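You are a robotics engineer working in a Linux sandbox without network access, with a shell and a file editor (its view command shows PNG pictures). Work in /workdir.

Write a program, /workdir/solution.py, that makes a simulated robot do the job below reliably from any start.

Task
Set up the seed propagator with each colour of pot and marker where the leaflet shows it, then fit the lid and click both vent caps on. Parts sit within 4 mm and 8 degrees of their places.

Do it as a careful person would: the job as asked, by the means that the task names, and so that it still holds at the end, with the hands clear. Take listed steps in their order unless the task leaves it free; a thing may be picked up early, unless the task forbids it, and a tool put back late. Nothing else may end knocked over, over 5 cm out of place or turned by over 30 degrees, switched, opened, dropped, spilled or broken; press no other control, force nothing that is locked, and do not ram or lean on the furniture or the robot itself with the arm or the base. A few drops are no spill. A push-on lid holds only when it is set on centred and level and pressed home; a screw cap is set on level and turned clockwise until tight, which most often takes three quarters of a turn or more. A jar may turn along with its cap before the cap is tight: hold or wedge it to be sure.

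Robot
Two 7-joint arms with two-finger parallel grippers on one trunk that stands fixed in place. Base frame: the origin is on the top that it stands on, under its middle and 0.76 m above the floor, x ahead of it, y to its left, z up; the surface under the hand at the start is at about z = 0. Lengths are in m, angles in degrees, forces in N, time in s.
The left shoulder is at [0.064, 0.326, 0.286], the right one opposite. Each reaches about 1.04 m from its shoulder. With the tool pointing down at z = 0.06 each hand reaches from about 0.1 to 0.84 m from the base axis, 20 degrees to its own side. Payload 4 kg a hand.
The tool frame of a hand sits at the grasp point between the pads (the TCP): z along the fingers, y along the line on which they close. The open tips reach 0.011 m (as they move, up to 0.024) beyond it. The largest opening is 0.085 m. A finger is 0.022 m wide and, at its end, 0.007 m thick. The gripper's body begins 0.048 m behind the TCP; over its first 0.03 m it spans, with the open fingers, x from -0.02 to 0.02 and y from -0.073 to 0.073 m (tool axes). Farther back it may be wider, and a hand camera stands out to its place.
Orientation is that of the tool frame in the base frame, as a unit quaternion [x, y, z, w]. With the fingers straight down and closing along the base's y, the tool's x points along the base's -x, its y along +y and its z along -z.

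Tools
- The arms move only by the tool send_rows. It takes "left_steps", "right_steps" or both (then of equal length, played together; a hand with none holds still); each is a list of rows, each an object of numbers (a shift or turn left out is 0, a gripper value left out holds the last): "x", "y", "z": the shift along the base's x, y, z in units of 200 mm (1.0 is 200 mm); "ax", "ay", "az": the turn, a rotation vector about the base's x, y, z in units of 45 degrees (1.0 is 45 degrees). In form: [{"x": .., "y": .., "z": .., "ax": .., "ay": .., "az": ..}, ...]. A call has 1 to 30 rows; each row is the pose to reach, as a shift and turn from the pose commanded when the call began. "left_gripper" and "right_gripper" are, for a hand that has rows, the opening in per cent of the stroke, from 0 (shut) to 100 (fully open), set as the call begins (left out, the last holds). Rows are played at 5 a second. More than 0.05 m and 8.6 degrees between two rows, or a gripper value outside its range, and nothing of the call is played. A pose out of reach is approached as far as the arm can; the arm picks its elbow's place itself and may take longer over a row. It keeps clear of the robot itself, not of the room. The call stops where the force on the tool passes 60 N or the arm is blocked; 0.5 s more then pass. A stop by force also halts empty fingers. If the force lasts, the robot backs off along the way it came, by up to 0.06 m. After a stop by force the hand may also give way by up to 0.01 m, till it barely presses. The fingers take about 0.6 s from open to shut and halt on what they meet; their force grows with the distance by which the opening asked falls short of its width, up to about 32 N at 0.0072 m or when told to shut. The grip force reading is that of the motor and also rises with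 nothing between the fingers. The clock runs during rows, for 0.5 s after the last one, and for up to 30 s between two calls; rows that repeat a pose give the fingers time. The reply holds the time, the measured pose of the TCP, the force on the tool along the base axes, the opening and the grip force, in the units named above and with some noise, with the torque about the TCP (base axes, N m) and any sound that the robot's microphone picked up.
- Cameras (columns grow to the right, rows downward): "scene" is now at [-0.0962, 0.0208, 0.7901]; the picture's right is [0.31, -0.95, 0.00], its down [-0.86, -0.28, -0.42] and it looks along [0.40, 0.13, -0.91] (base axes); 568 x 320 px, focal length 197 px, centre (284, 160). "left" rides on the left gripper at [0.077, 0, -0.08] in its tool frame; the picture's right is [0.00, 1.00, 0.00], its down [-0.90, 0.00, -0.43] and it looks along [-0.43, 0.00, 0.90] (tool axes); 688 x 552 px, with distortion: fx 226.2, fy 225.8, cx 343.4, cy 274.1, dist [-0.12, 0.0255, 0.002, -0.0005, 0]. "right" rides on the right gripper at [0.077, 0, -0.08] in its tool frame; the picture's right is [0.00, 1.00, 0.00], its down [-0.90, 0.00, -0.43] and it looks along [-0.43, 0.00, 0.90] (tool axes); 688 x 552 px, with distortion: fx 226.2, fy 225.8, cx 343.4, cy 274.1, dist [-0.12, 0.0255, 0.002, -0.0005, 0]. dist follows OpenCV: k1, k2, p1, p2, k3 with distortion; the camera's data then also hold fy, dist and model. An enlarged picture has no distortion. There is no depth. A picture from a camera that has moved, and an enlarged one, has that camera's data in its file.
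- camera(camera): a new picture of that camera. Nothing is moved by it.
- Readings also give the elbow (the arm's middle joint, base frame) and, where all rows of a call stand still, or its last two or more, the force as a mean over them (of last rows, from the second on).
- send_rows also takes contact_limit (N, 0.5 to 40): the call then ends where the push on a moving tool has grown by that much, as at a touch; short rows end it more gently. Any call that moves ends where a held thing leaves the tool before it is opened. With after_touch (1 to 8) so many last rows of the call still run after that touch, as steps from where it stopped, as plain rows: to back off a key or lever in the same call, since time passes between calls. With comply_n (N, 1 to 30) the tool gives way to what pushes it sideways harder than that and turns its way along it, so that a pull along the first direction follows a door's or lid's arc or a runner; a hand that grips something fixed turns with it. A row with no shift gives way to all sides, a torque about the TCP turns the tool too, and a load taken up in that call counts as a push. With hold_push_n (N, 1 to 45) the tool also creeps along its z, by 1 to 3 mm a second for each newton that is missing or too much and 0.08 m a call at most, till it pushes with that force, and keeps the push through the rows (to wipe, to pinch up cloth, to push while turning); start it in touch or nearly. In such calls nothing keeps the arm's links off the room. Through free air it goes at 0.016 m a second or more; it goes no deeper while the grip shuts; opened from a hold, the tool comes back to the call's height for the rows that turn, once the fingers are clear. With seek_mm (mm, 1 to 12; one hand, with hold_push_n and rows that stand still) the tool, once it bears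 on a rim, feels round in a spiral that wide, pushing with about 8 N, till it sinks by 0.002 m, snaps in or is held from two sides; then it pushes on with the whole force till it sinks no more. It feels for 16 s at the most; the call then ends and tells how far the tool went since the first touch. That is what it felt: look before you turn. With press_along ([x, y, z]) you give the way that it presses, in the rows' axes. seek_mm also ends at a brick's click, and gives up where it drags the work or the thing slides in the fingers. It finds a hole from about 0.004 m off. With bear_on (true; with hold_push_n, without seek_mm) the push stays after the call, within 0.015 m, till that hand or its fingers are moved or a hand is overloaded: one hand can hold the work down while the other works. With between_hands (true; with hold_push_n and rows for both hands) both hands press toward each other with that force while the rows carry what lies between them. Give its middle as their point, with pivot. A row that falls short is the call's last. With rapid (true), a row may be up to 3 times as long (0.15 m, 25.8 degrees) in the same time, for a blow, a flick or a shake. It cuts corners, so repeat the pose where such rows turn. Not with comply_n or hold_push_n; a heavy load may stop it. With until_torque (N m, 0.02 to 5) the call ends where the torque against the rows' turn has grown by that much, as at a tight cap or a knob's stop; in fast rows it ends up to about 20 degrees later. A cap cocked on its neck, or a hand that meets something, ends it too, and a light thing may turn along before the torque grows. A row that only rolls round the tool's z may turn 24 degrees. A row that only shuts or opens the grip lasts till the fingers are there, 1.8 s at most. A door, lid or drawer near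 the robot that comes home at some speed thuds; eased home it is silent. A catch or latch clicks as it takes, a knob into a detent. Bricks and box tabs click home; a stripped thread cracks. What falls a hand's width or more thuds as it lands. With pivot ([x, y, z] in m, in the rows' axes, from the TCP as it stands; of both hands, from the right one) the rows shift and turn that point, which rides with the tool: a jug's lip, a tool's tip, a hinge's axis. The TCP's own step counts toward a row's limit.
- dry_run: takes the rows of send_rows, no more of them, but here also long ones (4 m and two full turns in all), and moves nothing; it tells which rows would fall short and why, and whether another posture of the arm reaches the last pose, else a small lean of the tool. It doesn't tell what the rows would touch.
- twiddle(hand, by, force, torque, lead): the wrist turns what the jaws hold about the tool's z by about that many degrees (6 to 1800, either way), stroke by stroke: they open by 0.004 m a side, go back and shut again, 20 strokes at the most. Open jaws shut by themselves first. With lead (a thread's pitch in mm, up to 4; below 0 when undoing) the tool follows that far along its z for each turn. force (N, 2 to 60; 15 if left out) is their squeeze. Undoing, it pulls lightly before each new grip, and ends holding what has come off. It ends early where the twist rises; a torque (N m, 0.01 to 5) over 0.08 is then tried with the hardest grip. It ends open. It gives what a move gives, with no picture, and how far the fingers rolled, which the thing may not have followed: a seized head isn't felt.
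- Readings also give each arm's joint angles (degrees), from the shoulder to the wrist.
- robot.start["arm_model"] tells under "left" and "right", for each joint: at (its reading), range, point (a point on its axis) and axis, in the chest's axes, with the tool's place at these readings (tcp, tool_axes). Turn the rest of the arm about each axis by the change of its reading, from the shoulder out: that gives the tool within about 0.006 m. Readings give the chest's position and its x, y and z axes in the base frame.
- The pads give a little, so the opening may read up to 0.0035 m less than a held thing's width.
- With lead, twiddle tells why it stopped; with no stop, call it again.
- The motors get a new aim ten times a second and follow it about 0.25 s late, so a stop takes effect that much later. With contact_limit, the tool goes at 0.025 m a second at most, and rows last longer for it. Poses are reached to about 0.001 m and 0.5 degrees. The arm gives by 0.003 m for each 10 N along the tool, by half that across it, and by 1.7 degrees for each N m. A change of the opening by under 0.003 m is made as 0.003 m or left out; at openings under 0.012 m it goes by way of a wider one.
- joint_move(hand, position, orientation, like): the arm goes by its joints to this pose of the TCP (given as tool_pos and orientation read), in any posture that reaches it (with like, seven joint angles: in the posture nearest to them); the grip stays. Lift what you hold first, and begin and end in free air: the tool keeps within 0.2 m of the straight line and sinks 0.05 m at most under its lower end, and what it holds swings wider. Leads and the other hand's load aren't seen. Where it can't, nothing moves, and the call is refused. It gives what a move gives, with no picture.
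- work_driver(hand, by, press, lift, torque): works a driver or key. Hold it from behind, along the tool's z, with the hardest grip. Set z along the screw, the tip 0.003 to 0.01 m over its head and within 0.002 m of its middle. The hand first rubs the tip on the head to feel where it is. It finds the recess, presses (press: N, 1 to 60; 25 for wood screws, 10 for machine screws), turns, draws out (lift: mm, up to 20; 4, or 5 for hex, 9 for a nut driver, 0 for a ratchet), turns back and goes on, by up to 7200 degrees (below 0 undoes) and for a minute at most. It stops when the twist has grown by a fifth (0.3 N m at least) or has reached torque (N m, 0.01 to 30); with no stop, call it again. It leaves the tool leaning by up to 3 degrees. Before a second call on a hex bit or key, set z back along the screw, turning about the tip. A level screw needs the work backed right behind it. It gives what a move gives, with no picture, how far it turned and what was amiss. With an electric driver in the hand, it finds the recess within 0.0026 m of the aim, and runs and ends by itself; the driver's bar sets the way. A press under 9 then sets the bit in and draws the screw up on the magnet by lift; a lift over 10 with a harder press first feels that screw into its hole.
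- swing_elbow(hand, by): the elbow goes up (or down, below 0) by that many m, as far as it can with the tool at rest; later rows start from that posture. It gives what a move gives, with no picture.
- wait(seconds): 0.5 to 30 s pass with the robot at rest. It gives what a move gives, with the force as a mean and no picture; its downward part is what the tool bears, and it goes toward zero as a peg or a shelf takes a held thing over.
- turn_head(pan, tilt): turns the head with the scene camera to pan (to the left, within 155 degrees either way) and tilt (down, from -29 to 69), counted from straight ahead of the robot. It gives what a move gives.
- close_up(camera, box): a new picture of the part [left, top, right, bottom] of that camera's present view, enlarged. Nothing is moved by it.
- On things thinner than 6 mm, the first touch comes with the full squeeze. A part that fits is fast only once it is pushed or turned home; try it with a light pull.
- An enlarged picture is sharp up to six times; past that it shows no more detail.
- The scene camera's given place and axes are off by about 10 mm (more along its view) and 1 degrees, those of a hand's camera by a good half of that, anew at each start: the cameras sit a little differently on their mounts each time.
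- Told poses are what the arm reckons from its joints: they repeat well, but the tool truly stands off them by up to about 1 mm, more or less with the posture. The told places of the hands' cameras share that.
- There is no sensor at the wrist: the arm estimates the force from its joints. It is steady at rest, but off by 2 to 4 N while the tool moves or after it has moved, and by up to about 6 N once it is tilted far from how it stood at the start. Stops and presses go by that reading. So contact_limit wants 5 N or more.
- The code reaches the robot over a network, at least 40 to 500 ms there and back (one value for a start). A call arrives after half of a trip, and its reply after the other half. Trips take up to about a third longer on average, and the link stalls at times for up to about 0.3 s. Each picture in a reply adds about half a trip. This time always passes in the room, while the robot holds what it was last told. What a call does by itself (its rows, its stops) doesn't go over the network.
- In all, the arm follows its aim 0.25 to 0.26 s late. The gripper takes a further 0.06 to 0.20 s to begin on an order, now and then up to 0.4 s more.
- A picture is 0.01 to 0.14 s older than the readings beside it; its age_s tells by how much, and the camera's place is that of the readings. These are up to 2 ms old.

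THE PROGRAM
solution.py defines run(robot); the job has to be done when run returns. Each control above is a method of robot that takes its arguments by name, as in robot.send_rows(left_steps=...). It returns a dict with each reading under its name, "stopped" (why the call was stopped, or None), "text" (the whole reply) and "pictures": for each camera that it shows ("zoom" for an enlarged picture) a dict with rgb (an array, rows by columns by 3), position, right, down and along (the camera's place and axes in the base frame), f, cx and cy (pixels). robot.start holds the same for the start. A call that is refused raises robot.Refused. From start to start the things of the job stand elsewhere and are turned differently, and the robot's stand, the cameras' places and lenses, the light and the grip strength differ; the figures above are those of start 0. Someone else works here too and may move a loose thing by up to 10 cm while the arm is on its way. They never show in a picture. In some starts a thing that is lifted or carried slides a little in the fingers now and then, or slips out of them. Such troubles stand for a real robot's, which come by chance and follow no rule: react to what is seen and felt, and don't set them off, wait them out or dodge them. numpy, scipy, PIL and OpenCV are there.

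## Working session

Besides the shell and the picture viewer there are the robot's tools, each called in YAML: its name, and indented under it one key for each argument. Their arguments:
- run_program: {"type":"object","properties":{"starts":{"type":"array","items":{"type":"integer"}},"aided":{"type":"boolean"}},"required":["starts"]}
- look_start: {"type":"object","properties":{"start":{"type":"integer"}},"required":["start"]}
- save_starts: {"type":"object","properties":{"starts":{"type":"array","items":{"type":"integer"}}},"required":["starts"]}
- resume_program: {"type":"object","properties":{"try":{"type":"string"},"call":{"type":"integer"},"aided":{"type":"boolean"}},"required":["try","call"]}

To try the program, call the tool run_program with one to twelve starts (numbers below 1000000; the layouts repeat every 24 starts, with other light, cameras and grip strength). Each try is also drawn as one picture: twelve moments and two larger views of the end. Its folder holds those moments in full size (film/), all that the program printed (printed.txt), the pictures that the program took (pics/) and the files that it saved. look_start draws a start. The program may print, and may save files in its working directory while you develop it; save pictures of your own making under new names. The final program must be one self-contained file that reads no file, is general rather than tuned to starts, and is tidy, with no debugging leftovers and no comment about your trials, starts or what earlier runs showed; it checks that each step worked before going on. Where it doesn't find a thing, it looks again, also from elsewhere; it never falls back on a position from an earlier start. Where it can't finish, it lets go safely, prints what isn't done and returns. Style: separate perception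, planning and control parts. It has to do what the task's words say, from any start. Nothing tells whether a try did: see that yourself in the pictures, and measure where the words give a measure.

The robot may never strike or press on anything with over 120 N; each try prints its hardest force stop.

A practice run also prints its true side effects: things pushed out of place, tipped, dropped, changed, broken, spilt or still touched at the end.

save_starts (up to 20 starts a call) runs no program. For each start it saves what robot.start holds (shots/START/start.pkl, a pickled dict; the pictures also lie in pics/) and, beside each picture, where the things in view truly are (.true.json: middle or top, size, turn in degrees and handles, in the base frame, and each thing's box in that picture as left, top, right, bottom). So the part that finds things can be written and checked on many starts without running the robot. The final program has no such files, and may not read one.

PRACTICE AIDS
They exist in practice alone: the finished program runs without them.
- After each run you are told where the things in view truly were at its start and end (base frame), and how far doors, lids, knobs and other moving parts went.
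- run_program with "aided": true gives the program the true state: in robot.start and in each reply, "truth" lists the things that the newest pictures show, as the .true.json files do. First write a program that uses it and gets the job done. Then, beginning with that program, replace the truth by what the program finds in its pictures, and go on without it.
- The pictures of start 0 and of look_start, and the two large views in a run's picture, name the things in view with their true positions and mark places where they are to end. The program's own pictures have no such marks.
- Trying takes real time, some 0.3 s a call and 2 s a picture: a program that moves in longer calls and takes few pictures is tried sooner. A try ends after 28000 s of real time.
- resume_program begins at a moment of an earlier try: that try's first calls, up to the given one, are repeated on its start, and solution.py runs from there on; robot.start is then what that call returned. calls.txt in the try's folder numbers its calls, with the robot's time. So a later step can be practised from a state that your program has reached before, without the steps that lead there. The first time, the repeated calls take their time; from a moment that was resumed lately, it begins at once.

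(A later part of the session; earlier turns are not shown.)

```bash
cd /workdir; cat src/d_vision.py src/e_search.py src/f_eyes.py
```

```text
# ======================================================================================
# Perception: pictures, and fitting models to them
# ======================================================================================

def ramp(values, zero, one):
    return np.clip((values - zero) / (one - zero), 0, 1)


def band(values, *limits):
    return ramp(values, limits[0], limits[1]) * ramp(values, limits[3], limits[2])


def likeness(colour, hue, sat, value):
    """How much each pixel looks like the named colour, from 0 to 1. Values are shares of the bench's."""
    lit = ramp(value, 0.06, 0.14)
    if colour == "red":
        return band(hue, -30, -20, 11, 17) * ramp(sat, 0.25, 0.38) * lit
    if colour == "orange":
        return band(hue, 13, 18, 28, 33) * ramp(sat + 0.25 * np.clip(value - 0.8, 0, 0.6), 0.62, 0.74) * lit
    if colour == "yellow":
        return band(hue, 31, 37, 58, 68) * ramp(sat + 0.02 * np.clip(hue - 40, -5, 8), 0.62, 0.76) * lit
    if colour == "green":
        return band(hue, 75, 105, 170, 185) * ramp(sat, 0.13, 0.24) * lit
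    if colour == "blue":
        return band(hue, 195, 205, 235, 255) * ramp(sat, 0.22, 0.36) * lit
    if colour == "white":
        return ramp(sat, 0.33, 0.2) * ramp(value, 0.45, 0.62)
    if colour == "soil":
        return ramp(sat, 0.36, 0.24) * ramp(value, 0.72, 0.55)
    if colour == "board":
        return band(hue, 8, 14, 29, 33) * band(sat, 0.15, 0.22, 0.62, 0.7) * ramp(value, 1.05, 0.85)
    return band(hue, 12, 20, 46, 54) * ramp(sat, 0.2, 0.3) * lit


class Picture:
    """A picture without distortion, with the pose of its camera and what stood in its view."""

    def __init__(self, data, hand=None, mount=None, screens=()):
        self.hand, self.screens = hand, list(screens)
        self.told = pose(Rotation.from_matrix(np.array([data["right"], data["down"], data["along"]]).T).as_matrix(),
                         data["position"])
        self.frame = self.told if mount is None else self.told @ mount
        self.focal, self.centre = data["f"], np.array([data["cx"], data["cy"]])
        rgb = np.ascontiguousarray(data["rgb"][:, :, :3])
        self.inside = np.ones(rgb.shape[:2], bool)
        if data.get("dist") is not None:
            rgb = self._straighten(rgb, data)
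        self.size = np.array(rgb.shape[1::-1])
        self.rgb = cv2.GaussianBlur(rgb.astype(np.float32) / 255, (0, 0), 0.7)
        self._likeness = {}

    def _straighten(self, rgb, data):
        lens = np.array([[self.focal, 0, data["cx"]], [0, data.get("fy", self.focal), data["cy"]], [0, 0, 1]])
        border = np.array([56, 40])
        self.centre = self.centre + border
        ideal = np.array([[self.focal, 0, self.centre[0]], [0, self.focal, self.centre[1]], [0, 0, 1]])
        size = tuple(int(n) for n in rgb.shape[1::-1] + 2 * border)
        cols, rows = cv2.initUndistortRectifyMap(lens, np.asarray(data["dist"], float), None, ideal, size, cv2.CV_32FC1)
        self.inside = (cols > 1) & (cols < rgb.shape[1] - 2) & (rows > 1) & (rows < rgb.shape[0] - 2)
        return cv2.remap(rgb, cols, rows, cv2.INTER_CUBIC, borderMode=cv2.BORDER_REPLICATE)

    @property
    def eye(self):
        return self.frame[:3, 3]

    def colour(self, name):
        if name not in self._likeness:
            hue, sat, value = cv2.split(cv2.cvtColor(self.rgb, cv2.COLOR_RGB2HSV))
            hue = (hue + 60) % 360 - 60
            wood = (hue > 20) & (hue < 45) & (sat > 0.28) & (sat < 0.62)
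            level = np.percentile(value[wood], 70) if wood.mean() > 0.03 else 0.6
            self._likeness[name] = likeness(name, hue, sat, value / level).astype(np.float32)
        return self._likeness[name]

    def project(self, points):
        local = move(inverse(self.frame), points)
        return self.focal * local[..., :2] / np.maximum(local[..., 2:], 1e-4) + self.centre

    def onto(self, pixels, height):
        """Where the rays through these pixels meet a level plane."""
        flat = (np.asarray(pixels, float) - self.centre) / self.focal
        rays = np.concatenate([flat, np.ones_like(flat[..., :1])], axis=-1) @ self.frame[:3, :3].T
        return self.eye + rays * ((height - self.eye[2]) / np.minimum(rays[..., 2:], -0.02))

    def shows(self, points, screens=(), border=3):
        """Which of these points are in the picture and not hidden."""
        pixels = self.project(points)
        seen = np.all((pixels > border) & (pixels < self.size - 1 - border), axis=-1)
        seen[seen] = self.inside[pixels[seen, 1].astype(int), pixels[seen, 0].astype(int)]
        for body in self.screens + list(screens):
            if seen.any():
                seen[seen] = ~body.cuts(points[seen], self.eye, shrink=-0.8 * MM)
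        return seen

    def sample(self, image, pixels):
        pixels = np.asarray(pixels, np.float32)
        return cv2.remap(image, pixels[..., 0], pixels[..., 1], cv2.INTER_LINEAR, borderMode=cv2.BORDER_REPLICATE)


def cone_outline(cone, eye):
    """Points, directions and inward ways of the two lines along which a round wall turns out of sight."""
    low_radius, low, high_radius, high = cone
    flare = (high_radius - low_radius) / (high - low)
    cosine = (low_radius + flare * (eye[2] - low)) / max(np.hypot(eye[0], eye[1]), 1e-6)
    if abs(cosine) >= 0.95:
        return
    heights = np.linspace(low + MM, high - MM, max(2, int((high - low) / STEP)))[:, None]
    for sign in (-1, 1):
        angle = np.arctan2(eye[1], eye[0]) + sign * np.arccos(cosine)
        outward = np.array([np.cos(angle), np.sin(angle), 0])
        points = (low_radius + flare * (heights - low)) * outward + heights * Z
        yield points, np.tile(unit(Z + flare * outward), (len(points), 1)), np.tile(-outward, (len(points), 1))


def contour(shape, frame, picture, screens):
    """The edge points that the picture should show.

    Returns the points, their directions, the way to their coloured or brighter side, and whether each is an
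    outline (the thing against something else) rather than a crease (one of its faces against a darker one).
    """
    edges, eye = shape.edges, move(inverse(frame), picture.eye)
    distance = np.linalg.norm(eye - edges["point"], axis=1)
    facing = dots(edges["normal"], unit(eye - edges["point"])[:, None])
    bright = edges["tone"] * (0.55 + 0.45 * np.clip(1.2 * edges["normal"] @ frame[2, :3], -0.5, 1))
    breadth = edges["width"] * facing * picture.focal / distance[:, None]
    crease = (breadth.min(axis=1) > 2) & (bright.min(axis=1) < 0.8 * bright.max(axis=1))
    outline = edges["convex"] & (facing.min(axis=1) < 0) & (facing.max(axis=1) > 0)
    side = np.where(crease, bright.argmax(axis=1), facing.argmax(axis=1))
    keep = crease | outline
    parts = [(edges["point"][keep], edges["along"][keep], edges["inward"][keep, side[keep]],
              outline[keep], edges["bare"][keep])]
    for cone in shape.cones:
        for points, along, inward in cone_outline(cone, eye):
            parts.append((points, along, inward, np.ones(len(points), bool), np.zeros(len(points), bool)))
    points, along, inward, outline, bare = (np.concatenate(column) for column in zip(*parts))
    own = Body("own", np.eye(4), shape.solids)
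    keep = ~own.cuts(points, eye, shrink=0.3 * MM)
    keep &= ~outline | bare | ~own.cuts(points, points + 0.2 * unit(points - eye), shrink=0.3 * MM)
    keep[keep] = picture.shows(move(frame, points[keep]), screens)
    return points[keep], along[keep], inward[keep], outline[keep]


def match(outlined, colour, frame, picture, reach):
    """Looks across each edge point for the picture's edge, as far as reach.

    Returns how each point's pixel moves with a twist of the thing and with a swelling of its outline, how far
    off the edge was found (pixels), how clear it was (0 to 1), and the size of a pixel at the thing.
    """
    points, along, inward, outline = outlined
    pixels = picture.project(move(frame, points))
    ahead = unit(picture.project(move(frame, points + 1e-4 * along)) - pixels)
    across = np.c_[ahead[:, 1], -ahead[:, 0]]
    across *= np.where(dots(across, picture.project(move(frame, points + 1e-4 * inward)) - pixels) > 0, -1, 1)[:, None]
    to_camera = inverse(picture.frame) @ frame
    local = move(to_camera, points)
    pixel = np.median(np.abs(local[:, 2])) / picture.focal
    span = np.clip(reach / pixel, 2.0, 45.0)
    steps = np.arange(-int(span) - 4, int(span) + 5)
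    lines = pixels[:, None] + steps[:, None] * across[:, None]
    rgb = np.mean([picture.sample(picture.rgb, lines + side * ahead[:, None]) for side in (-1, 0, 1)], axis=0)
    own = picture.sample(picture.colour(colour), lines)
    change = (rgb[:, 3:-1] - rgb[:, 1:-3]) / (rgb[:, 2:-2].mean(axis=2, keepdims=True) + 0.1)
    slope = np.where(outline[:, None], np.linalg.norm(change, axis=2) / 1.7, np.maximum(-change.mean(axis=2), 0))
    before = np.maximum(own[:, :-4], own[:, 1:-3])
    gate = np.where(outline[:, None], np.clip(1.5 * (before - own[:, 4:]), 0, 1), 0.3 + 0.7 * before)
    peak = (slope[:, 1:-1] >= slope[:, :-2]) & (slope[:, 1:-1] > slope[:, 2:])
    clear = np.tanh(slope / 0.08)[:, 1:-1] * gate[:, 1:-1] * peak
    steps = steps[3:-3]
    best = np.argmax(clear * (0.3 + slope[:, 1:-1]) * np.exp(-(steps / span) ** 2), axis=1)
    rows = np.arange(len(best))
    left, top, right = (slope[rows, best + index] for index in range(3))
    offset = steps[best] + np.clip(0.5 * (left - right) / np.minimum(left - 2 * top + right, -1e-6), -0.5, 0.5)
    pull = np.c_[across, -dots(across, local[:, :2]) / local[:, 2]] * picture.focal / local[:, 2:] @ to_camera[:3, :3]
    return np.c_[pull, np.cross(points, pull), outline], offset, clear[rows, best], pixel


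class Fit:
    """A thing's pose as found in pictures: quality is the share of its edges that were seen where they belong."""

    def __init__(self, frame, quality=0.0, count=0, information=None):
        self.frame, self.quality, self.count = frame, quality, count
        self.information = np.zeros((6, 6)) if information is None else information


LOOSE = stiffness(0.03, 0.6)


def fit(shape, colour, frame, pictures, screens=(), prior=LOOSE, reach=6 * MM, expected=None):
    """Moves a model from the given pose until its edges lie on those of the pictures.

    prior tells how firmly the pose is held to the expected one (by default the given one). Blur may swell
    or shrink all outlines alike; that is a seventh unknown.
    """
    expected = frame if expected is None else expected
    prior = np.pad(prior, (0, 1)) + np.diag([0] * 6 + [1 / 0.25 ** 2])
    reaches = [reach * 0.6 ** index for index in range(8) if reach * 0.6 ** index > 0.9 * MM] + [0.8 * MM] * 2
    for index, reach in enumerate(reaches):
        if index % 2 == 0:
            outlines = [(picture, contour(shape, frame, picture, screens)) for picture in pictures]
        found = [match(outlined, colour, frame, picture, reach) for picture, outlined in outlines if len(outlined[0]) > 5]
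        if not found:
            return Fit(frame)
        pull, offset, clear = (np.concatenate([part[column] for part in found]) for column in range(3))
        pixel = np.concatenate([np.full(len(part[1]), part[3]) for part in found])
        trust = clear * np.concatenate([np.full(len(part[1]), min(1.0, 60 / len(part[1]))) for part in found])
        spread = np.maximum(0.4 * reach / pixel, 0.7)
        drift, change = np.r_[to_twist(inverse(expected) @ frame), 0], np.zeros(7)
        for _ in range(4):
            weight = trust / (1 + ((offset - pull @ change) / spread) ** 2) ** 2 / spread ** 2
            information = pull.T @ (weight[:, None] * pull)
            change = np.linalg.solve(information + prior, pull.T @ (weight * offset) - prior @ drift)
        frame = frame @ from_twist(change[:6])
    good = (clear > 0.3) & (np.abs(offset - pull @ change) < np.maximum(0.45 * MM / pixel, 1.0))
    return Fit(frame, good.mean(), len(good), information[:6, :6])


class Plan:
    """A picture laid flat on a level plane above the bench, in square cells."""

    def __init__(self, picture, height, cell):
        self.picture, self.height, self.cell = picture, height, cell
        self.corner = np.array([-0.2, -0.95])
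        xs, ys = np.meshgrid(np.arange(self.corner[0], 0.8, cell), np.arange(self.corner[1], 0.85, cell))
        self.points = np.dstack([xs, ys, np.full_like(xs, height)])
        self.pixels = picture.project(self.points)

    def colour(self, name):
        return self.picture.sample(self.picture.colour(name), self.pixels)

    def seen(self, screens, explained=()):
        """1 where the plane is in view and the line of sight does not go on to an explained thing, else 0."""
        stride, eye = max(int(round(6 * MM / self.cell)), 1), self.picture.eye
        coarse = self.points[stride // 2::stride, stride // 2::stride]
        points = coarse.reshape(-1, 3)
        seen = self.picture.shows(points, screens)
        for body in explained:
            seen[seen] = ~body.cuts(eye + (points[seen] - eye) * eye[2] / (eye[2] - self.height), eye, shrink=-3 * MM)
        seen = seen.reshape(coarse.shape[:2]).astype(np.float32)
        return cv2.resize(seen, self.points.shape[1::-1], interpolation=cv2.INTER_NEAREST)

    def cells(self, points):
        """Where the lines of sight through these points meet the plane, in cells."""
        eye = self.picture.eye
        scale = (eye[2] - self.height) / np.maximum(eye[2] - points[:, 2:], 0.05)
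        return (eye[:2] + (points[:, :2] - eye[:2]) * scale - self.corner) / self.cell

    def stencil(self, shape, frame):
        """Masks of a thing's colour, of what lies round it and of its soil, and the cell of their first corner."""
        outlines = [self.cells(move(frame, solid.corners())) for solid in shape.solids]
        rim = int(np.clip(shape.reach / 6, 6 * MM, 14 * MM) / self.cell) + 1
        first = np.floor(np.concatenate(outlines).min(axis=0)).astype(int) - rim
        size = np.ceil(np.concatenate(outlines).max(axis=0)).astype(int) + rim + 1 - first
        inside, soil = np.zeros((2, size[1], size[0]), np.uint8)
        layers = [(inside, outline) for outline in outlines]
        if shape.soil is not None and move(inverse(frame), self.picture.eye)[2] > 2 * shape.soil[1]:
            layers.append((soil, self.cells(move(frame, shape.soil[0] * compass(16) + (shape.soil[1] + 4 * MM) * Z))))
        for mask, outline in layers:
            cv2.fillConvexPoly(mask, cv2.convexHull(np.round(16 * (outline - first)).astype(np.int32)), 1, shift=4)
        around = cv2.dilate(inside, cv2.getStructuringElement(cv2.MORPH_ELLIPSE, (2 * rim + 1,) * 2))
        inside &= 1 - soil
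        around &= 1 - cv2.dilate(inside, np.ones((3, 3), np.uint8))
        return np.array([inside, around, soil], np.float32), first


def stencil_scores(stencil, first, layers, slack):
    """How well a stencil suits the layers (colour, soil, seen) at each shift of up to slack cells."""
    size = np.array(stencil.shape[:0:-1]) + 2 * slack
    colour, soil, seen = (cv2.getRectSubPix(layer, size.tolist(), (first - slack + (size - 1) / 2).tolist()) for layer in layers)

    def mean(layer, mask):
        area = cv2.matchTemplate(seen, mask, cv2.TM_CCORR) + 0.01
        return cv2.matchTemplate(layer, mask, cv2.TM_CCORR) / area, area / (mask.sum() + 1)

    (inside, inside_seen), (around, around_seen) = mean(colour, stencil[0]), mean(colour, stencil[1])
    scores = (inside - around) * ramp(inside_seen, 0.25, 0.6) * ramp(around_seen, 0.2, 0.5)
    if stencil[2].any():
        scores *= 1 - (1 - mean(soil, stencil[2])[0]) * min(stencil[2].sum() / stencil[0].sum(), 0.6)
    return scores


def search(shape, colour, picture, screens, explained, region, most=4):
    """Places in a region where the picture may show a shape, best first, each with its likeliest poses."""
    height = np.median(np.concatenate([move(shape.rests[0], solid.corners())[:, 2] for solid in shape.solids]))
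    plan = Plan(picture, min(height, 0.11) + BOARD_TOP / 2, np.clip(shape.reach / 45, 2 * MM, 6 * MM))
    if picture.eye[2] < plan.height + 0.05:
        return []
    seen = plan.seen(screens, explained)
    layers = (plan.colour(colour) * seen, plan.colour("soil") * seen, seen)
    counts = np.ceil(np.ptp(region, axis=0) / np.clip(1.3 * shape.reach, 0.08, 0.2)).astype(int)
    tile = np.ptp(region, axis=0) / counts
    slack, near = (tile / 2 / plan.cell + 1).astype(int), int((tile.max() + shape.reach) / 2 / plan.cell)
    found = []
    for spot in region[0] + tile * (np.array(list(np.ndindex(*counts))) + 0.5):
        col, row = ((spot - plan.corner) / plan.cell).astype(int)
        if layers[0][max(row - near, 0):row + near, max(col - near, 0):col + near].sum() * plan.cell ** 2 < (shape.reach / 6) ** 2:
            continue
        for rest in shape.rests:
            frame = shift(*spot, BOARD_TOP / 2) @ rest
            scores = stencil_scores(*plan.stencil(shape, frame), layers, slack)
            row, col = np.unravel_index(np.argmax(scores), scores.shape)
            found.append((scores[row, col], shift(*((col, row) - slack) * plan.cell) @ frame))
    found = [frame for score, frame in sorted(found, key=lambda entry: -entry[0]) if score > 0.13]
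    places = []
    while found and len(places) < most:
        here = np.linalg.norm(move(np.array(found), shape.middle[None])[:, 0] - move(found[0], shape.middle), axis=1) < 0.7 * shape.reach
        places.append(list(itertools.compress(found, here))[:4])
        found = list(itertools.compress(found, ~here))
    return places


def bench_ends(picture, screens):
    """How far to the right and to the left the picture shows the wood of the bench's top to go on."""
    plan = Plan(picture, 0.0, 5 * MM)
    seen = plan.seen(screens) * (plan.points[..., 0] > 0) * (plan.points[..., 0] < 0.64)
    wooden = (plan.colour("wood") * seen).sum(axis=1) > np.maximum(0.2 * seen.sum(axis=1), 8)
    ys, ends = plan.points[:, 0, 1], []
    for side in (-1, 1):
        outward = np.flatnonzero(side * ys > 0.48)[::side]
        ends.append(ys[outward[np.argmin(np.r_[wooden[outward][:-1], False])]] - side * 0.01)
    return ends


def settled(shape, frame):
    """The pose made level if it nearly is; a round thing that leans is turned so that its y stays level."""
    if tilt_of(frame) < 5 * DEG:
        return levelled(frame, frame[2, 3])
    if shape.round and tilt_of(frame) < 175 * DEG:
        across = unit(np.cross(Z, frame[:3, 2]))
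        return pose(np.c_[np.cross(across, frame[:3, 2]), across, frame[:3, 2]], frame[:3, 3])
    return frame


def misfit(shape, frame, goal):
    """How far a thing's middle is from where the goal has it, and by what angle it is turned from it."""
    offset = np.linalg.norm(move(frame, shape.middle) - move(goal, shape.middle))
    if shape.round:
        return offset, angle_between(frame[:3, 2], goal[:3, 2])
    return offset, min(np.linalg.norm(to_twist(inverse(goal @ spin) @ frame)[3:]) for spin in shape.turns)


def grounded(frame, sideways=0.03, upward=1.5 * MM, tilt=0.1 * DEG, yaw=0.6):
    """The prior for a thing at this pose that can slide and turn on a level top, but hardly rise or tip."""
    axes = np.kron(np.eye(2), frame[:3, :3])
    return axes.T @ stiffness((sideways, sideways, upward), (tilt, tilt, yaw)) @ axes


GOOD = 0.55     # the share of its edges that must be seen in place for a thing to count as found


class Eyes:
    """Takes pictures, and finds things in them."""

    def __init__(self, machine, bench):
        self.machine, self.bench = machine, bench
        self.lenses = dict(machine.robot.start["pictures"])
        self.mounts = {arm.side: np.eye(4) for arm in machine.arms}
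        self.seats = {arm.side: inverse(arm.tool) @ Picture(self.lenses[arm.side]).told for arm in machine.arms}

    def picture(self, data, side):
        screens = [MAST] + [body for arm in self.machine.arms for body in arm.bodies()[:-1 if arm.side == side else None]]
        return Picture(data, side, self.mounts.get(side), screens)

    def wide(self, side):
        return self.picture(self.machine.call("camera", camera=side)["pictures"][side], side)

    def close(self, arm, points, margin=0.015):
        """An enlarged picture of the points and so much round them."""
        lens, camera = self.lenses[arm.side], arm.tool @ self.seats[arm.side] @ self.mounts[arm.side]
        local = move(inverse(camera), points)
        flat = np.clip(local[:, :2] / np.maximum(local[:, 2:], 0.01), -1.5, 1.5)
        square = dots(flat, flat)[:, None]
        pixels = lens["f"] * flat * (1 + lens["dist"][0] * square + lens["dist"][1] * square ** 2) + (lens["cx"], lens["cy"])
        size = np.array(lens["rgb"].shape[1::-1])
        spread = np.ptp(pixels, axis=0) + 2 * margin * lens["f"] / np.median(local[:, 2])
        extent = size * np.clip(np.max(spread / size), 1 / 6, 0.8)
        corner = np.clip((pixels.min(axis=0) + pixels.max(axis=0) - extent) / 2, 0, size - extent)
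        reply = self.machine.call("close_up", camera=arm.side, box=[int(n) for n in (*corner, *(corner + extent))])
        return self.picture(reply["pictures"]["zoom"], arm.side)

    def fit(self, thing, pictures, frame=None, **options):
        frame = thing.frame if frame is None else frame
        return fit(thing.shape, thing.colour, frame, pictures, self.bench.bodies([thing]), **options)

    def locate(self, thing, pictures, reach=8 * MM):
        """Measures a thing near where it is thought to rest. Tells whether it is there."""
        found = self.fit(thing, pictures, reach=reach)
        frame = settled(thing.shape, found.frame)
        if tilt_of(frame) < DEG:
            found = self.fit(thing, pictures, frame, prior=grounded(frame), reach=1.5 * MM)
            frame = settled(thing.shape, found.frame)
        if found.quality < GOOD or found.count < 30:
            return False
        thing.frame = frame
        return True

    def calibrate(self, pictures):
        """Finds how the cameras sit on the hands from pictures of the base. Returns the worst disagreement left."""
        base, sides, sights = self.bench.base, list(self.mounts), []
        for picture in pictures:
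            found = self.fit(base, [picture], reach=15 * MM)
            if found.quality > GOOD:
                spread = np.linalg.inv(found.information + LOOSE) + np.linalg.inv(stiffness(0.3 * MM, 0.06 * DEG))
                sights.append((picture, inverse(picture.frame) @ found.frame, np.linalg.cholesky(np.linalg.inv(spread)).T))

        def unpack(values):
            return base.frame @ from_twist(values[:6]), dict(zip(sides, map(from_twist, values[6:].reshape(-1, 6))))

        def misses(values):
            frame, mounts = unpack(values)
            return [to_twist(inverse(picture.told @ mounts[picture.hand] @ seen) @ frame) for picture, seen, _ in sights]

        def residuals(values):
            frame = unpack(values)[0]
            flat = np.r_[frame[2, 3] / (0.7 * MM), frame[:2, 2] / (0.1 * DEG)]
            loose = values[6:] / np.tile(np.repeat([7 * MM, 0.7 * DEG], 3), len(sides))
            return np.concatenate([flat, loose] + [sight[2] @ miss for sight, miss in zip(sights, misses(values))])

        values = least_squares(residuals, np.zeros(6 + 6 * len(sides)), loss="soft_l1", f_scale=2, x_scale=MM).x
        worst = max((np.linalg.norm(miss[:2]) for miss in misses(values)), default=np.inf)
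        frame, self.mounts = unpack(values)
        base.frame = levelled(frame, frame[2, 3])
        return worst
```

```bash
cd /workdir; cat src/g_planning.py src/h_control.py dev/trace.py dev/x1.py dev/fake.py dev/viz.py dev/build.py
```

```text
# ======================================================================================
# Planning
# ======================================================================================

BACK_OFF = 0.075    # from where the hand looks at a thing and goes straight in
TRANSIT = 0.012     # room to spare on the way from place to place
TAKE_GAP = 7 * MM   # between each pad and a thing before it is taken
PUT_GAP = 4.5 * MM  # and once it is let go
CAMERA_AT = np.array([0.077, 0, -0.08])

Grasp = namedtuple("Grasp", "cost arm hold tool posture")


class Chain:
    """The joints of one arm. Angles are in radians, and every method takes a stack of postures or poses."""

    def __init__(self, model, chest):
        self.points, self.axes = move(chest, model["point"]), unit(model["axis"]) @ chest[:3, :3].T
        self.tool = chest @ pose(Rotation.from_matrix(np.transpose(model["tool_axes"])).as_matrix(), model["tcp"])
        self.at, (self.low, self.high) = np.radians(model["at"]), np.radians(model["range"]).T
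        self.upper, self.fore = np.linalg.norm(self.points[[3, 5]] - self.points[[1, 3]], axis=1)
        self.hand = np.linalg.norm(self.tool[:3, 3] - self.points[5])
        self.shoulder = np.r_[self.points[0, :2], self.points[1, 2]]

    def forward(self, joints):
        """The tool's pose, and a point on each joint's axis and that axis."""
        frames, points, axes = np.tile(np.eye(4), (len(joints), 1, 1)), [], []
        for point, axis, angles in zip(self.points, self.axes, (joints - self.at).T):
            points.append(frames[:, :3, :3] @ point + frames[:, :3, 3])
            axes.append(frames[:, :3, :3] @ axis)
            step = np.tile(np.eye(4), (len(joints), 1, 1))
            step[:, :3, :3] = Rotation.from_rotvec(angles[:, None] * axis).as_matrix()
            step[:, :3, 3] = point - step[:, :3, :3] @ point
            frames = frames @ step
        return frames @ self.tool, np.stack(points, axis=1), np.stack(axes, axis=1)

    def guess(self, frames):
        """Postures with the elbow up that nearly reach the poses."""
        reach = frames[:, :3, 3] - self.hand * frames[:, :3, 2] - self.shoulder
        span = np.clip(np.linalg.norm(reach, axis=1), 0.2, self.upper + self.fore - 0.01)
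        joints = np.zeros((len(frames), 7))
        joints[:, 0] = np.sign(self.axes[0, 2]) * np.arctan2(reach[:, 1], reach[:, 0])
        joints[:, 1] = angle_between(reach, Z) - np.arccos((self.upper ** 2 + span ** 2 - self.fore ** 2) / (2 * self.upper * span))
        joints[:, 3] = np.arccos((span ** 2 - self.upper ** 2 - self.fore ** 2) / (2 * self.upper * self.fore))
        tools, _, axes = self.forward(joints)
        basis = np.stack([np.cross(axes[:, 5], axes[:, 4]), axes[:, 5], axes[:, 4]], axis=2)
        rest = basis.transpose(0, 2, 1) @ frames[:, :3, :3] @ tools[:, :3, :3].transpose(0, 2, 1) @ basis
        roll = np.arctan2(rest[:, 1, 2], rest[:, 0, 2])
        flip = np.abs(roll) > 110 * DEG
        joints[:, 4] = roll + np.pi * flip
        joints[:, 5] = np.arccos(np.clip(rest[:, 2, 2], -1, 1)) * np.where(flip, -1, 1)
        joints[:, 6] = np.sign(dots(axes[:, 4], axes[:, 6])) * np.arctan2(rest[:, 2, 1], -rest[:, 2, 0]) + np.pi * flip
        return (joints + np.pi) % (2 * np.pi) - np.pi

    def solve(self, frames, seeds=None):
        """The postures next to the seeds that reach the poses with the upper arm's roll kept, and which do."""
        joints = self.guess(frames) if seeds is None else np.array(np.broadcast_to(seeds, (len(frames), 7)))
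        for _ in range(12):
            tools, points, axes = self.forward(joints)
            turns = Rotation.from_matrix(frames[:, :3, :3] @ tools[:, :3, :3].transpose(0, 2, 1)).as_rotvec()
            miss = np.c_[frames[:, :3, 3] - tools[:, :3, 3], 0.3 * turns]
            effect = np.concatenate([np.cross(axes, tools[:, None, :3, 3] - points), 0.3 * axes], axis=2)
            effect[:, 2] = 0
            step = (effect @ np.linalg.solve(effect.transpose(0, 2, 1) @ effect + 1e-5 * np.eye(6), miss[..., None]))[..., 0]
            joints += step / np.maximum(np.abs(step).max(axis=1, keepdims=True) / 0.4, 1)
        within = (joints > self.low + 2 * DEG) & (joints < self.high - 2 * DEG)
        return joints, (np.abs(miss).max(axis=1) < 1e-4) & within.all(axis=1)

    def strain(self, joints):
        """A cost for postures near a joint's limit or with the elbow or wrist nearly straight."""
        spare = np.minimum(joints - self.low, self.high - joints)
        spare = np.c_[spare, np.abs(joints[:, 5]) - 8 * DEG, joints[:, 3] - 15 * DEG]
        return 40 * (np.maximum(1 - spare / (14 * DEG), 0) ** 2).sum(axis=1)


@lru_cache(maxsize=64)
def hand_probes(*openings):
    """Points on the hand with the fingers at each of these openings, and the room that each point needs."""
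    groups = [(HOUSING + [CAMERA_CASE], 0.035, 0.01), (knuckles(max(openings)), 0.02, 0.004)]
    groups += [(pads(opening), 0.008, MM) for opening in openings]
    points = [np.concatenate([block.surface(spacing) for block in blocks]) for blocks, spacing, _ in groups]
    return np.concatenate(points), np.concatenate([np.full(len(part), group[2]) for part, group in zip(points, groups)])


def clearances(chain, joints, bodies, openings, load=None, ample=0.04):
    """The room to spare between an arm, with the points of its load, and each body; the last row is to itself."""
    tools, points, _ = chain.forward(joints)
    probes, needs = hand_probes(*np.round(openings, 3))
    if load is not None:
        probes, needs = np.r_[probes, load], np.r_[needs, np.full(len(load), 2 * MM)]
    middle = (probes.min(axis=0) + probes.max(axis=0)) / 2
    reach = np.max(np.linalg.norm(probes - middle, axis=1) + needs)
    probes, middles = move(tools, probes), move(tools, middle[None])[:, 0]
    corners = [points[:, 1], points[:, 3], points[:, 5], tools[:, :3, 3] - 0.2 * tools[:, :3, 2]]
    links = np.concatenate([np.linspace(a, b, 7, axis=1)[:, 1:] for a, b in zip(corners, corners[1:])], axis=1)
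    rooms = []
    for body in bodies:
        room = (body.distance(links, exact_within=0.11) - np.repeat([0.065, 0.06, 0.055], 6)).min(axis=1)
        near = body.distance(middles, exact_within=0) < reach + ample
        if near.any():
            room[near] = np.minimum(room[near], (body.distance(probes[near], exact_within=ample) - needs).min(axis=1))
        rooms.append(room)
    own = [distance_to_line(probes[:, ::3], points[:, None, 1], end) for end in (points[:, None, 3], chain.shoulder * (1, 1, 0))]
    return np.minimum(rooms + [(np.minimum(*own) - needs[::3]).min(axis=1) - 0.055], ample)


def raised(frames, rise):
    return shift(z=rise) @ frames


def backed(frames, distance):
    return frames @ shift(z=-distance)


def rise_to_carry(shape, frame):
    """How far to lift a thing so that it passes over the pots, and the lid over the markers too."""
    return max((0.115 if shape is LID else 0.09) - move(frame, shape.corners)[:, 2].min(), 0.04)


class Planner:
    """Chooses holds, camera views and the ways between them. It moves nothing."""

    def __init__(self, bench, arms):
        self.bench, self.arms = bench, arms

    def obstacles(self, arm, without=()):
        others = [body for other in self.arms if other is not arm for body in other.bodies()]
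        return self.bench.room() + self.bench.bodies([*without, arm.load]) + others

    def home(self, arm, roll=0.0):
        """A posture with the hand high above the bench in front of its own shoulder."""
        joints, _ = arm.chain.solve((shift(0.33, arm.chain.shoulder[1], 0.3) @ turn(Z, np.pi) @ DOWN)[None])
        return np.r_[joints[0, :6], roll]

    def route(self, arm, goal):
        """Postures to go through, one after the other, that take the arm to the goal clear of everything."""
        ends = np.array([arm.joints, goal])
        bodies = self.obstacles(arm) + [Body("low air", np.eye(4), [Block((-1, -2, -1), (2, 2, 0.075))])]
        load = None if arm.load is None else move(arm.held, arm.load.shape.surface)
        need = np.minimum(clearances(arm.chain, ends, bodies, [arm.opening], load).min(axis=1) - 3 * MM, TRANSIT)
        for detour in self._detours(arm, ends):
            path = [ends[0], *detour, ends[1]]
            samples = np.concatenate([np.linspace(a, b, int(np.abs(b - a).max() / (3 * DEG)) + 3) for a, b in zip(path, path[1:])])
            if np.all(clearances(arm.chain, samples, bodies, [arm.opening], load).min(axis=1) >= need):
                return path[1:]
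        raise Trouble(f"no clear way for the {arm.side} arm")

    def _detours(self, arm, ends):
        yield []
        tools, lifted = arm.chain.forward(ends)[0], []
        for rise in (0.03, 0.06, 0.1, 0.15):
            joints, reached = arm.chain.solve(raised(tools, rise), ends)
            lifted.append(np.where(reached[:, None], joints, ends))
            yield from (lifted[-1][:1], lifted[-1][1:], lifted[-1])
        middles = [self.home(arm, roll) for roll in (ends[:, 6].mean(), *ends[:, 6])]
        scatter = np.random.default_rng(0).normal(size=(40, 7)) * (30, 15, 0, 15, 15, 15, 40) * DEG
        middles += list(np.clip((middles[0] + ends.mean(axis=0)) / 2 + scatter, arm.chain.low + 0.1, arm.chain.high - 0.1))
        for middle in middles:
            yield [middle]
            yield [lifted[1][0], middle, lifted[1][1]]

    def rate(self, arm, frames, openings, bodies, rise):
        """The cost of working at each tool pose, going in and out along the fingers and straight up and down.

        Returns the costs, endless where it cannot be done, and the postures when backed off and when raised.
        """
        joints, possible = arm.chain.solve(frames)
        costs = np.where(possible, 0.3 * angle_between(frames[:, :3, 2], -Z) / DEG, np.inf)
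        tight, strain, postures = np.full(len(frames), 0.015), np.zeros(len(frames)), []
        flat = np.array([body.name == "top" or body.name.startswith("board") for body in bodies] + [False])
        for station in (frames, backed(frames, BACK_OFF / 2), raised(frames, rise / 3), backed(frames, BACK_OFF), raised(frames, rise)):
            live = np.flatnonzero(np.isfinite(costs))
            postures.append(joints.copy())
            if len(live):
                postures[-1][live], reached = arm.chain.solve(station[live], joints[live])
                room = clearances(arm.chain, postures[-1][live], bodies, openings)
                steady = np.abs(postures[-1] - joints)[live].max(axis=1) < 45 * DEG
                costs[live[~(reached & steady & (room.min(axis=0) > 0))]] = np.inf
                tight[live] = np.minimum(tight[live], room[~flat].min(axis=0))
                strain[live] = np.maximum(strain[live], arm.chain.strain(postures[-1][live]))
        travel = np.abs(joints - arm.joints).max(axis=1) / DEG
        return costs + 60 * (1 - tight / 0.015) ** 2 + strain + 0.04 * travel, postures[3], postures[4]

    def _holds(self, arm, thing, frame, gap):
        """The costs of every hold of a thing at this pose, by hold and by turn, with the tool's poses and postures."""
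        shape, bodies = thing.shape, self.obstacles(arm, [thing])
        tools = np.array([frame @ np.array(shape.turns) @ hold.frame for hold in shape.holds])
        widths, costs, postures = np.array([hold.width for hold in shape.holds]), np.zeros(tools.shape[:2]), np.zeros((*tools.shape[:2], 7))
        for width in set(widths):
            rated = self.rate(arm, tools[widths == width].reshape(-1, 4, 4), [width, min(width + 2 * gap, WIDEST)], bodies, rise_to_carry(shape, frame))
            costs[widths == width], postures[widths == width] = rated[0].reshape(-1, len(shape.turns)), rated[1].reshape(-1, len(shape.turns), 7)
        return costs, tools, postures

    def grasp(self, thing, goal):
        """The best way to take a thing such that the same hand can put it at the goal."""
        options = []
        for arm in self.arms:
            taking, tools, postures = self._holds(arm, thing, thing.frame, TAKE_GAP)
            if np.isfinite(taking).any():
                putting = self._holds(arm, thing, goal, PUT_GAP)[0].min(axis=1)
                costs = taking + (putting + [0.5 * abs(hold.lean) / DEG for hold in thing.shape.holds])[:, None]
                best = np.unravel_index(np.argmin(costs), costs.shape)
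                options.append(Grasp(costs[best], arm, thing.shape.holds[best[0]], tools[best], postures[best]))
        options = [option for option in options if np.isfinite(option.cost)]
        return min(options, key=lambda option: option.cost, default=None)

    def delivery(self, arm, goal):
        """How to turn the held thing at its goal, and the posture in which it hangs above it."""
        shape = arm.load.shape
        goals = goal @ np.array(shape.turns)
        costs, _, postures = self.rate(arm, goals @ inverse(arm.held), [arm.opening, min(arm.opening + 2 * PUT_GAP, WIDEST)],
                                       self.obstacles(arm), rise_to_carry(shape, goal))
        if not np.isfinite(costs).any():
            raise Trouble(f"the {arm.load.name} cannot be put there as it is held")
        return goals[np.argmin(costs)], postures[np.argmin(costs)]

    def view(self, arms, points, distance, wish, openness=1.0, without=()):
        """An arm and a posture from which its camera sees the points, looking about along the wished direction."""
        target, options = np.mean(points, axis=0), []
        turned = np.array([spin @ turn(Y, -lean) @ DOWN for lean in leans(60) for spin in spins(18)])
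        rays = turned[:, :3, :3] @ unit((-0.15, 0, 1))
        tools = turned.copy()
        tools[:, :3, 3] = target - distance * rays - turned[:, :3, :3] @ CAMERA_AT
        for arm in arms:
            joints, possible = arm.chain.solve(tools)
            off = angle_between(rays[:, None], np.atleast_2d(wish)).min(axis=1) / DEG
            live = np.flatnonzero(possible & (off < 50))
            if not len(live):
                continue
            room = clearances(arm.chain, joints[live], self.obstacles(arm), [arm.opening]).min(axis=0)
            eyes = np.repeat(target - distance * rays[live], len(points), axis=0)
            hidden = np.any([body.cuts(np.tile(points, (len(live), 1)), eyes, shrink=MM)
                             for body in self.obstacles(arm, without) + arm.bodies()[:1]], axis=0)
            costs = (off[live] + 100 * openness * hidden.reshape(len(live), -1).mean(axis=1) + arm.chain.strain(joints[live])
                     + 30 * np.maximum(1 - room / 0.04, 0) ** 2 + 0.05 * np.abs(joints[live] - arm.joints).max(axis=1) / DEG)
            options += [(cost, arm, posture) for cost, spare, posture in zip(costs, room, joints[live]) if spare > TRANSIT]
        if not options:
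            raise Trouble("no place to look from")
        return min(options, key=lambda option: option[0])[1:]


# ======================================================================================
# Control
# ======================================================================================

class Machine:
    """The robot's controls; each reply updates what is known of both arms."""

    def __init__(self, robot):
        self.robot = robot
        chest = pose(np.transpose(robot.start["chest axes"]), robot.start["chest position"])
        self.arms = [Arm(self, side, Chain(robot.start["arm_model"][side], chest)) for side in ("left", "right")]
        self._note(robot.start)

    def _note(self, reply):
        for arm in self.arms:
            arm.note(reply)
        return reply

    def call(self, control, **arguments):
        try:
            return self._note(getattr(self.robot, control)(**arguments))
        except self.robot.Refused as refusal:
            raise Trouble(f"{control} was refused: {refusal}") from refusal


class Arm:
    """One arm: its readings, what it holds (load, at the pose held in the tool's frame) and its plain moves."""

    def __init__(self, machine, side, chain):
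        self.machine, self.side, self.chain = machine, side, chain
        self.load = self.held = self.tool = self.joints = self.opening = self.force = self.squeeze = None

    def note(self, reply):
        if f"{self.side}_tool_pos" in reply:
            self.tool = pose(Rotation.from_quat(reply[f"{self.side}_orientation"]).as_matrix(), reply[f"{self.side}_tool_pos"])
            self.joints = np.radians(reply[f"{self.side}_joint angles"])
            self.opening = np.clip(reply[f"{self.side}_grip_width"], 0, WIDEST)
            self.force, self.squeeze = np.array(reply[f"{self.side}_ft_force"]), reply[f"{self.side}_finger_force"]
            if self.load is not None:
                self.load.frame = self.tool @ self.held

    def bodies(self):
        """The column, the links and the hand; the camera's case comes last."""
        points = self.chain.forward(self.joints[None])[1][0]
        corners = [self.chain.shoulder * (1, 1, 0), points[1], points[3], points[5], move(self.tool, -0.22 * Z)]
        links = [rod(f"{self.side} arm", a, b, 0.052) for a, b in zip(corners, corners[1:])]
        return links + [Body(f"{self.side} hand", self.tool, solids)
                        for solids in (pads(self.opening) + knuckles(self.opening) + HOUSING, [CAMERA_CASE])]

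    def _send(self, twists, **options):
        scale = np.repeat([0.2, 45 * DEG], 3)
        rows = [dict(zip(("x", "y", "z", "ax", "ay", "az"), (twist / scale).tolist())) for twist in twists]
        return self.machine.call("send_rows", **{f"{self.side}_steps": rows}, **options)

    def slide(self, target, step=0.025, **options):
        """Goes straight to a pose, so far with each row. Returns why it stopped short, or None."""
        twist = np.r_[target[:3, 3] - self.tool[:3, 3], to_twist(target @ inverse(self.tool))[3:]]
        count = int(np.clip(max(np.linalg.norm(twist[:3]) / step, np.linalg.norm(twist[3:]) / (5 * DEG)) + 1, 1, 29))
        return self._send([twist * min(row / count, 1) for row in range(1, count + 2)], **options)["stopped"]

    def grip(self, opening):
        self._send([np.zeros(6)] * 2, **{f"{self.side}_gripper": float(np.clip(100 * opening / WIDEST, 0, 100))})

    def push(self, force, rows=10, **options):
        """Presses straight down with so many newtons. Returns the reply."""
        return self._send([np.zeros(6)] * rows, hold_push_n=force, press_along=[0, 0, -1], **options)

    def follow(self, route):
        """Goes through these postures, by legs short enough for the arm to take them as they were planned."""
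        for posture in route:
            legs = int(np.max(np.abs(posture - self.joints) / (np.array([60, 40, 60, 40, 60, 60, 100]) * DEG))) + 1
            if np.abs(posture - self.joints).max() < 0.2 * DEG:
                continue
            for joints in np.linspace(self.joints, posture, legs + 1)[1:]:
                tool = self.chain.forward(joints[None])[0][0]
                reply = self.machine.call("joint_move", hand=self.side, position=tool[:3, 3].tolist(),
                                          orientation=Rotation.from_matrix(tool[:3, :3]).as_quat().tolist(),
                                          like=np.degrees(joints).tolist())
                if reply["stopped"]:
                    raise Trouble(f"the {self.side} arm stopped on its way: {reply['stopped']}")


# ---- dev tracing
import pickle as _pk, time as _t
np.set_printoptions(precision=1, suppress=True, linewidth=200)
def tw(T): return to_twist(T) / np.repeat([MM, DEG], 3)
TRUTH = {}
MK = dict(kale='blue', pea='red', lettuce='yellow', leek='white')
def _eat(reply):
    tr = reply.get('truth')
    if tr:
        tr = tr['things'] if isinstance(tr, dict) else tr
        caps = [t for t in tr if t['name'] == 'vent cap']
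        for t in tr:
            n = t['name']
            n = n.split()[0] + ' pot' if n.endswith('seed pot') else MK[n.split()[0]] + ' marker' if 'marker' in n else {'propagator base': 'base', 'propagator lid': 'lid', 'seed pot board': 'board 1', 'lid board': 'board 2'}.get(n, n)
            if n != 'vent cap': TRUTH[n] = t
        if caps: TRUTH['caps'] = caps
def truth_of(th):
    if th.shape is CAP:
        return min(TRUTH.get('caps', []), key=lambda t: np.linalg.norm(th.middle - t['centre']), default=None)
    return TRUTH.get(th.name)
def true_frame(th, t):
    c = np.array(t['centre']); R = turn(Z, t['yaw'] * DEG)
    if th.shape is LEAFLET: R = R @ turn(X, -36 * DEG)
    elif t.get('tilt'): R = R @ turn(Y, t['tilt'] * DEG)
    if th.shape is BOARD: c[2] = 0.005
    return shift(*c) @ R @ shift(*-th.shape.middle)
def err(th):
    t = truth_of(th)
    if not t or th.frame is None: return ''
    return f"err {(th.middle - t['centre']) / MM} tilt {tilt_of(th.frame) / DEG:.1f}/{t.get('tilt')}" + ('' if th.shape.round else f" yaw {yaw_of(th.frame) / DEG:.1f}/{t.get('yaw')}")
_call = Machine.call
def _traced(self, control, **kw):
    r = _call(self, control, **kw); _eat(r); self.clock = r.get('clock', 0)
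    return r
Machine.call = _traced


def run(robot):
    m = Machine(robot); b = Bench(); P = Planner(b, m.arms); E = Eyes(m, b); _eat(robot.start)
    for th in b.things:
        if th.name in TRUTH: th.frame = true_frame(th, TRUTH[th.name])
    for c, t in zip(b.caps, TRUTH['caps']): c.frame = true_frame(c, t)
    if b.leaflet.frame is None: b.leaflet.frame = shift(.46, b.base.frame[1, 3], 0) @ turn(Z, -90 * DEG) @ turn(X, -36 * DEG)
    y0 = TRUTH['blue marker']['centre'][1] - .408; b.left_end, b.right_end = .653 + y0, -.655 + y0
    t0 = _t.time()
    def say(*a): print(f'[{m.clock:.0f} {_t.time() - t0:.0f}]', *a)
    def go(a, q): a.follow(P.route(a, q))
    def park(a): go(a, P.home(a, np.clip(a.joints[6], -2, 2)))
    for a in m.arms: park(a); say('home', a.joints / DEG)
    pics = []
    for a in m.arms:
        for way in compass(4):
            _, q = P.view([a], move(b.base.frame, BASE.corners[:8]), 0.26, unit(0.6 * way - Z), without=[b.base])
            go(a, q); pics.append(E.close(a, move(b.base.frame, BASE.corners))); say('view', q / DEG, (a.joints - q) / DEG)
        park(a)
    say('cal', E.calibrate(pics) / MM, {k: tw(v) for k, v in E.mounts.items()}, err(b.base))
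    _pk.dump((b.base.frame, E.mounts), open('cal.pkl', 'wb'))
    order = ('yellow', 'blue', 'white', 'red')
    goals = [(b.pots[c], shift(*RINGS[i], FLOOR), .0176) for i, c in enumerate(order)] + [(b.markers[c], shift(*SLOTS[i], FLOOR), .0154) for i, c in enumerate(order)] + [(b.lid, shift(z=FLOOR), .0105)] + [(c, shift(*NECKS[i], FLOOR + LID_TOP), .0106) for i, c in enumerate(b.caps)]
    for th, g, entry in goals:
        g = b.base.frame @ g
        for k in range(2):
            G = P.grasp(th, g); a = G.arm
            a.grip(G.hold.width + 2 * TAKE_GAP); go(a, G.posture)
            before = th.frame
            ok = E.locate(th, [E.close(a, move(th.frame, th.shape.corners))])
            say(th.name, a.side, G.hold.lean / DEG, 'look', ok, err(th), 'open', a.opening)
            if ok: break
            th.frame = true_frame(th, truth_of(th))
        tool = th.frame @ inverse(before) @ G.tool
        a.slide(backed(tool, BACK_OFF)); s = a.slide(tool, contact_limit=8)
        say(' at', s, tw(inverse(tool) @ a.tool), a.force)
        ok = E.locate(th, [E.close(a, move(th.frame, th.shape.corners))], 3 * MM); say(' look', ok, err(th))
        a.grip(G.hold.width - 8 * MM); say(' grip', a.opening, a.squeeze, a.force)
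        a.load, a.held = th, inverse(a.tool) @ th.frame
        s = a.slide(raised(a.tool, rise_to_carry(th.shape, th.frame))); say(' lift', s, a.opening, a.force)
        def inhand():
            f = E.fit(th, [E.close(a, move(th.frame, th.shape.corners))], prior=stiffness(2 * MM, 3 * DEG), reach=4 * MM)
            say(' inhand', round(f.quality, 2), f.count, tw(inverse(th.frame) @ f.frame))
            if f.quality > .5: a.held = inverse(a.tool) @ f.frame; th.frame = f.frame
            say('  ', err(th))
        inhand()
        g, q = P.delivery(a, g); go(a, q)
        a.slide(raised(g, entry + .008) @ inverse(a.held))
        inhand()
        a.slide(raised(g, entry + .006) @ inverse(a.held)); say(' near', tw(inverse(g) @ th.frame), a.force)
        s = a.slide(raised(g, -.002) @ inverse(a.held), step=.003, contact_limit=8); say(' down', s, tw(inverse(g) @ th.frame), a.force)
        for f in (10, 20, 30):
            r = a.push(f); say(' push', f, tw(inverse(g) @ th.frame), a.force, r['stopped'], {k: v for k, v in r.items() if 'sound' in k or 'heard' in k})
        if th in (b.pots['yellow'], b.caps[0]): print(r['text'])
        a.load = None; a.grip(G.hold.width + 2 * PUT_GAP); a.slide(backed(a.tool, BACK_OFF))
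        th.frame = g
        ok = E.locate(th, [E.close(a, move(th.frame, th.shape.corners))], 3 * MM); say(' placed', ok, tw(inverse(g) @ th.frame), err(th), truth_of(th)['foot_top_z'])
        park(a)
"""offline helpers: a start's robot stub and truth -> bench"""
import pickle,json,numpy as np
from sol import *
class Stub:
    class Refused(Exception): pass
    def __init__(s,n): s.start=pickle.load(open(f'/workdir/shots/{n}/start.pkl','rb'))
def truths(n):
    th={}
    for c in ['scene','left','right']:
        for t in json.load(open(f'/workdir/shots/{n}/pics/000_{c}.true.json'))['things']: th[(t['name'],tuple(t['centre']))]=t
    return list(th.values())
MK=dict(kale='blue',pea='red',lettuce='yellow',leek='white')
def thing_of(bench,t,used=()):
    n=t['name']
    if n.endswith('seed pot'): return bench.pots[n.split()[0]]
    if 'marker' in n: return bench.markers[MK[n.split()[0]]]
    if n=='vent cap': return [c for c in bench.caps if c not in used][0]
    if n=='propagator base': return bench.base
    if n=='propagator lid': return bench.lid
    if n=='leaflet': return bench.leaflet
    if n=='seed pot board': return bench.boards[0]
    if n=='lid board': return bench.boards[1]
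def true_frame(th,t):
    c=np.array(t['centre']);R=turn(Z,t['yaw']*DEG)
    if th.shape is LEAFLET: R=R@turn(X,-36*DEG)
    elif t.get('tilt'): R=R@turn(Y,t['tilt']*DEG)
    if th.shape is BOARD: c[2]=0.005
    return shift(*c)@R@shift(*-th.shape.middle)
def seed(bench,ts):
    used=[]
    for t in ts:
        th=thing_of(bench,t,used)
        if th is not None: used.append(th);th.frame=true_frame(th,t)
import cv2,numpy as np
import sol
def overlay(pic,items,scale=1,screens=()):
    im=(pic.rgb[:,:,::-1]*255).astype(np.uint8).copy()
    im=cv2.resize(im,None,fx=scale,fy=scale,interpolation=cv2.INTER_CUBIC)
    for shape,frame in items:
        P,_,_,o=sol.contour(shape,frame,pic,screens)
        for (u,v),k in zip(pic.project(sol.move(frame,P)),o):
            cv2.circle(im,(int(((u+.5)*scale-.5)*16),int(((v+.5)*scale-.5)*16)),12,(255,0,255) if k else (255,255,0),-1,cv2.LINE_AA,4)
    return cv2.rotate(im,cv2.ROTATE_180) if pic.hand!='scene' else im
import glob,sys
parts=[open(f).read() for f in sorted(glob.glob('/workdir/src/*.py'))]
code=''.join(parts)
open('/workdir/dev/sol.py','w').write(code)
if len(sys.argv)>1:
    extra=''.join('\n'+open(f).read() for f in sys.argv[1:] if f!='final')
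    open('/workdir/solution.py','w').write(code+extra)
```

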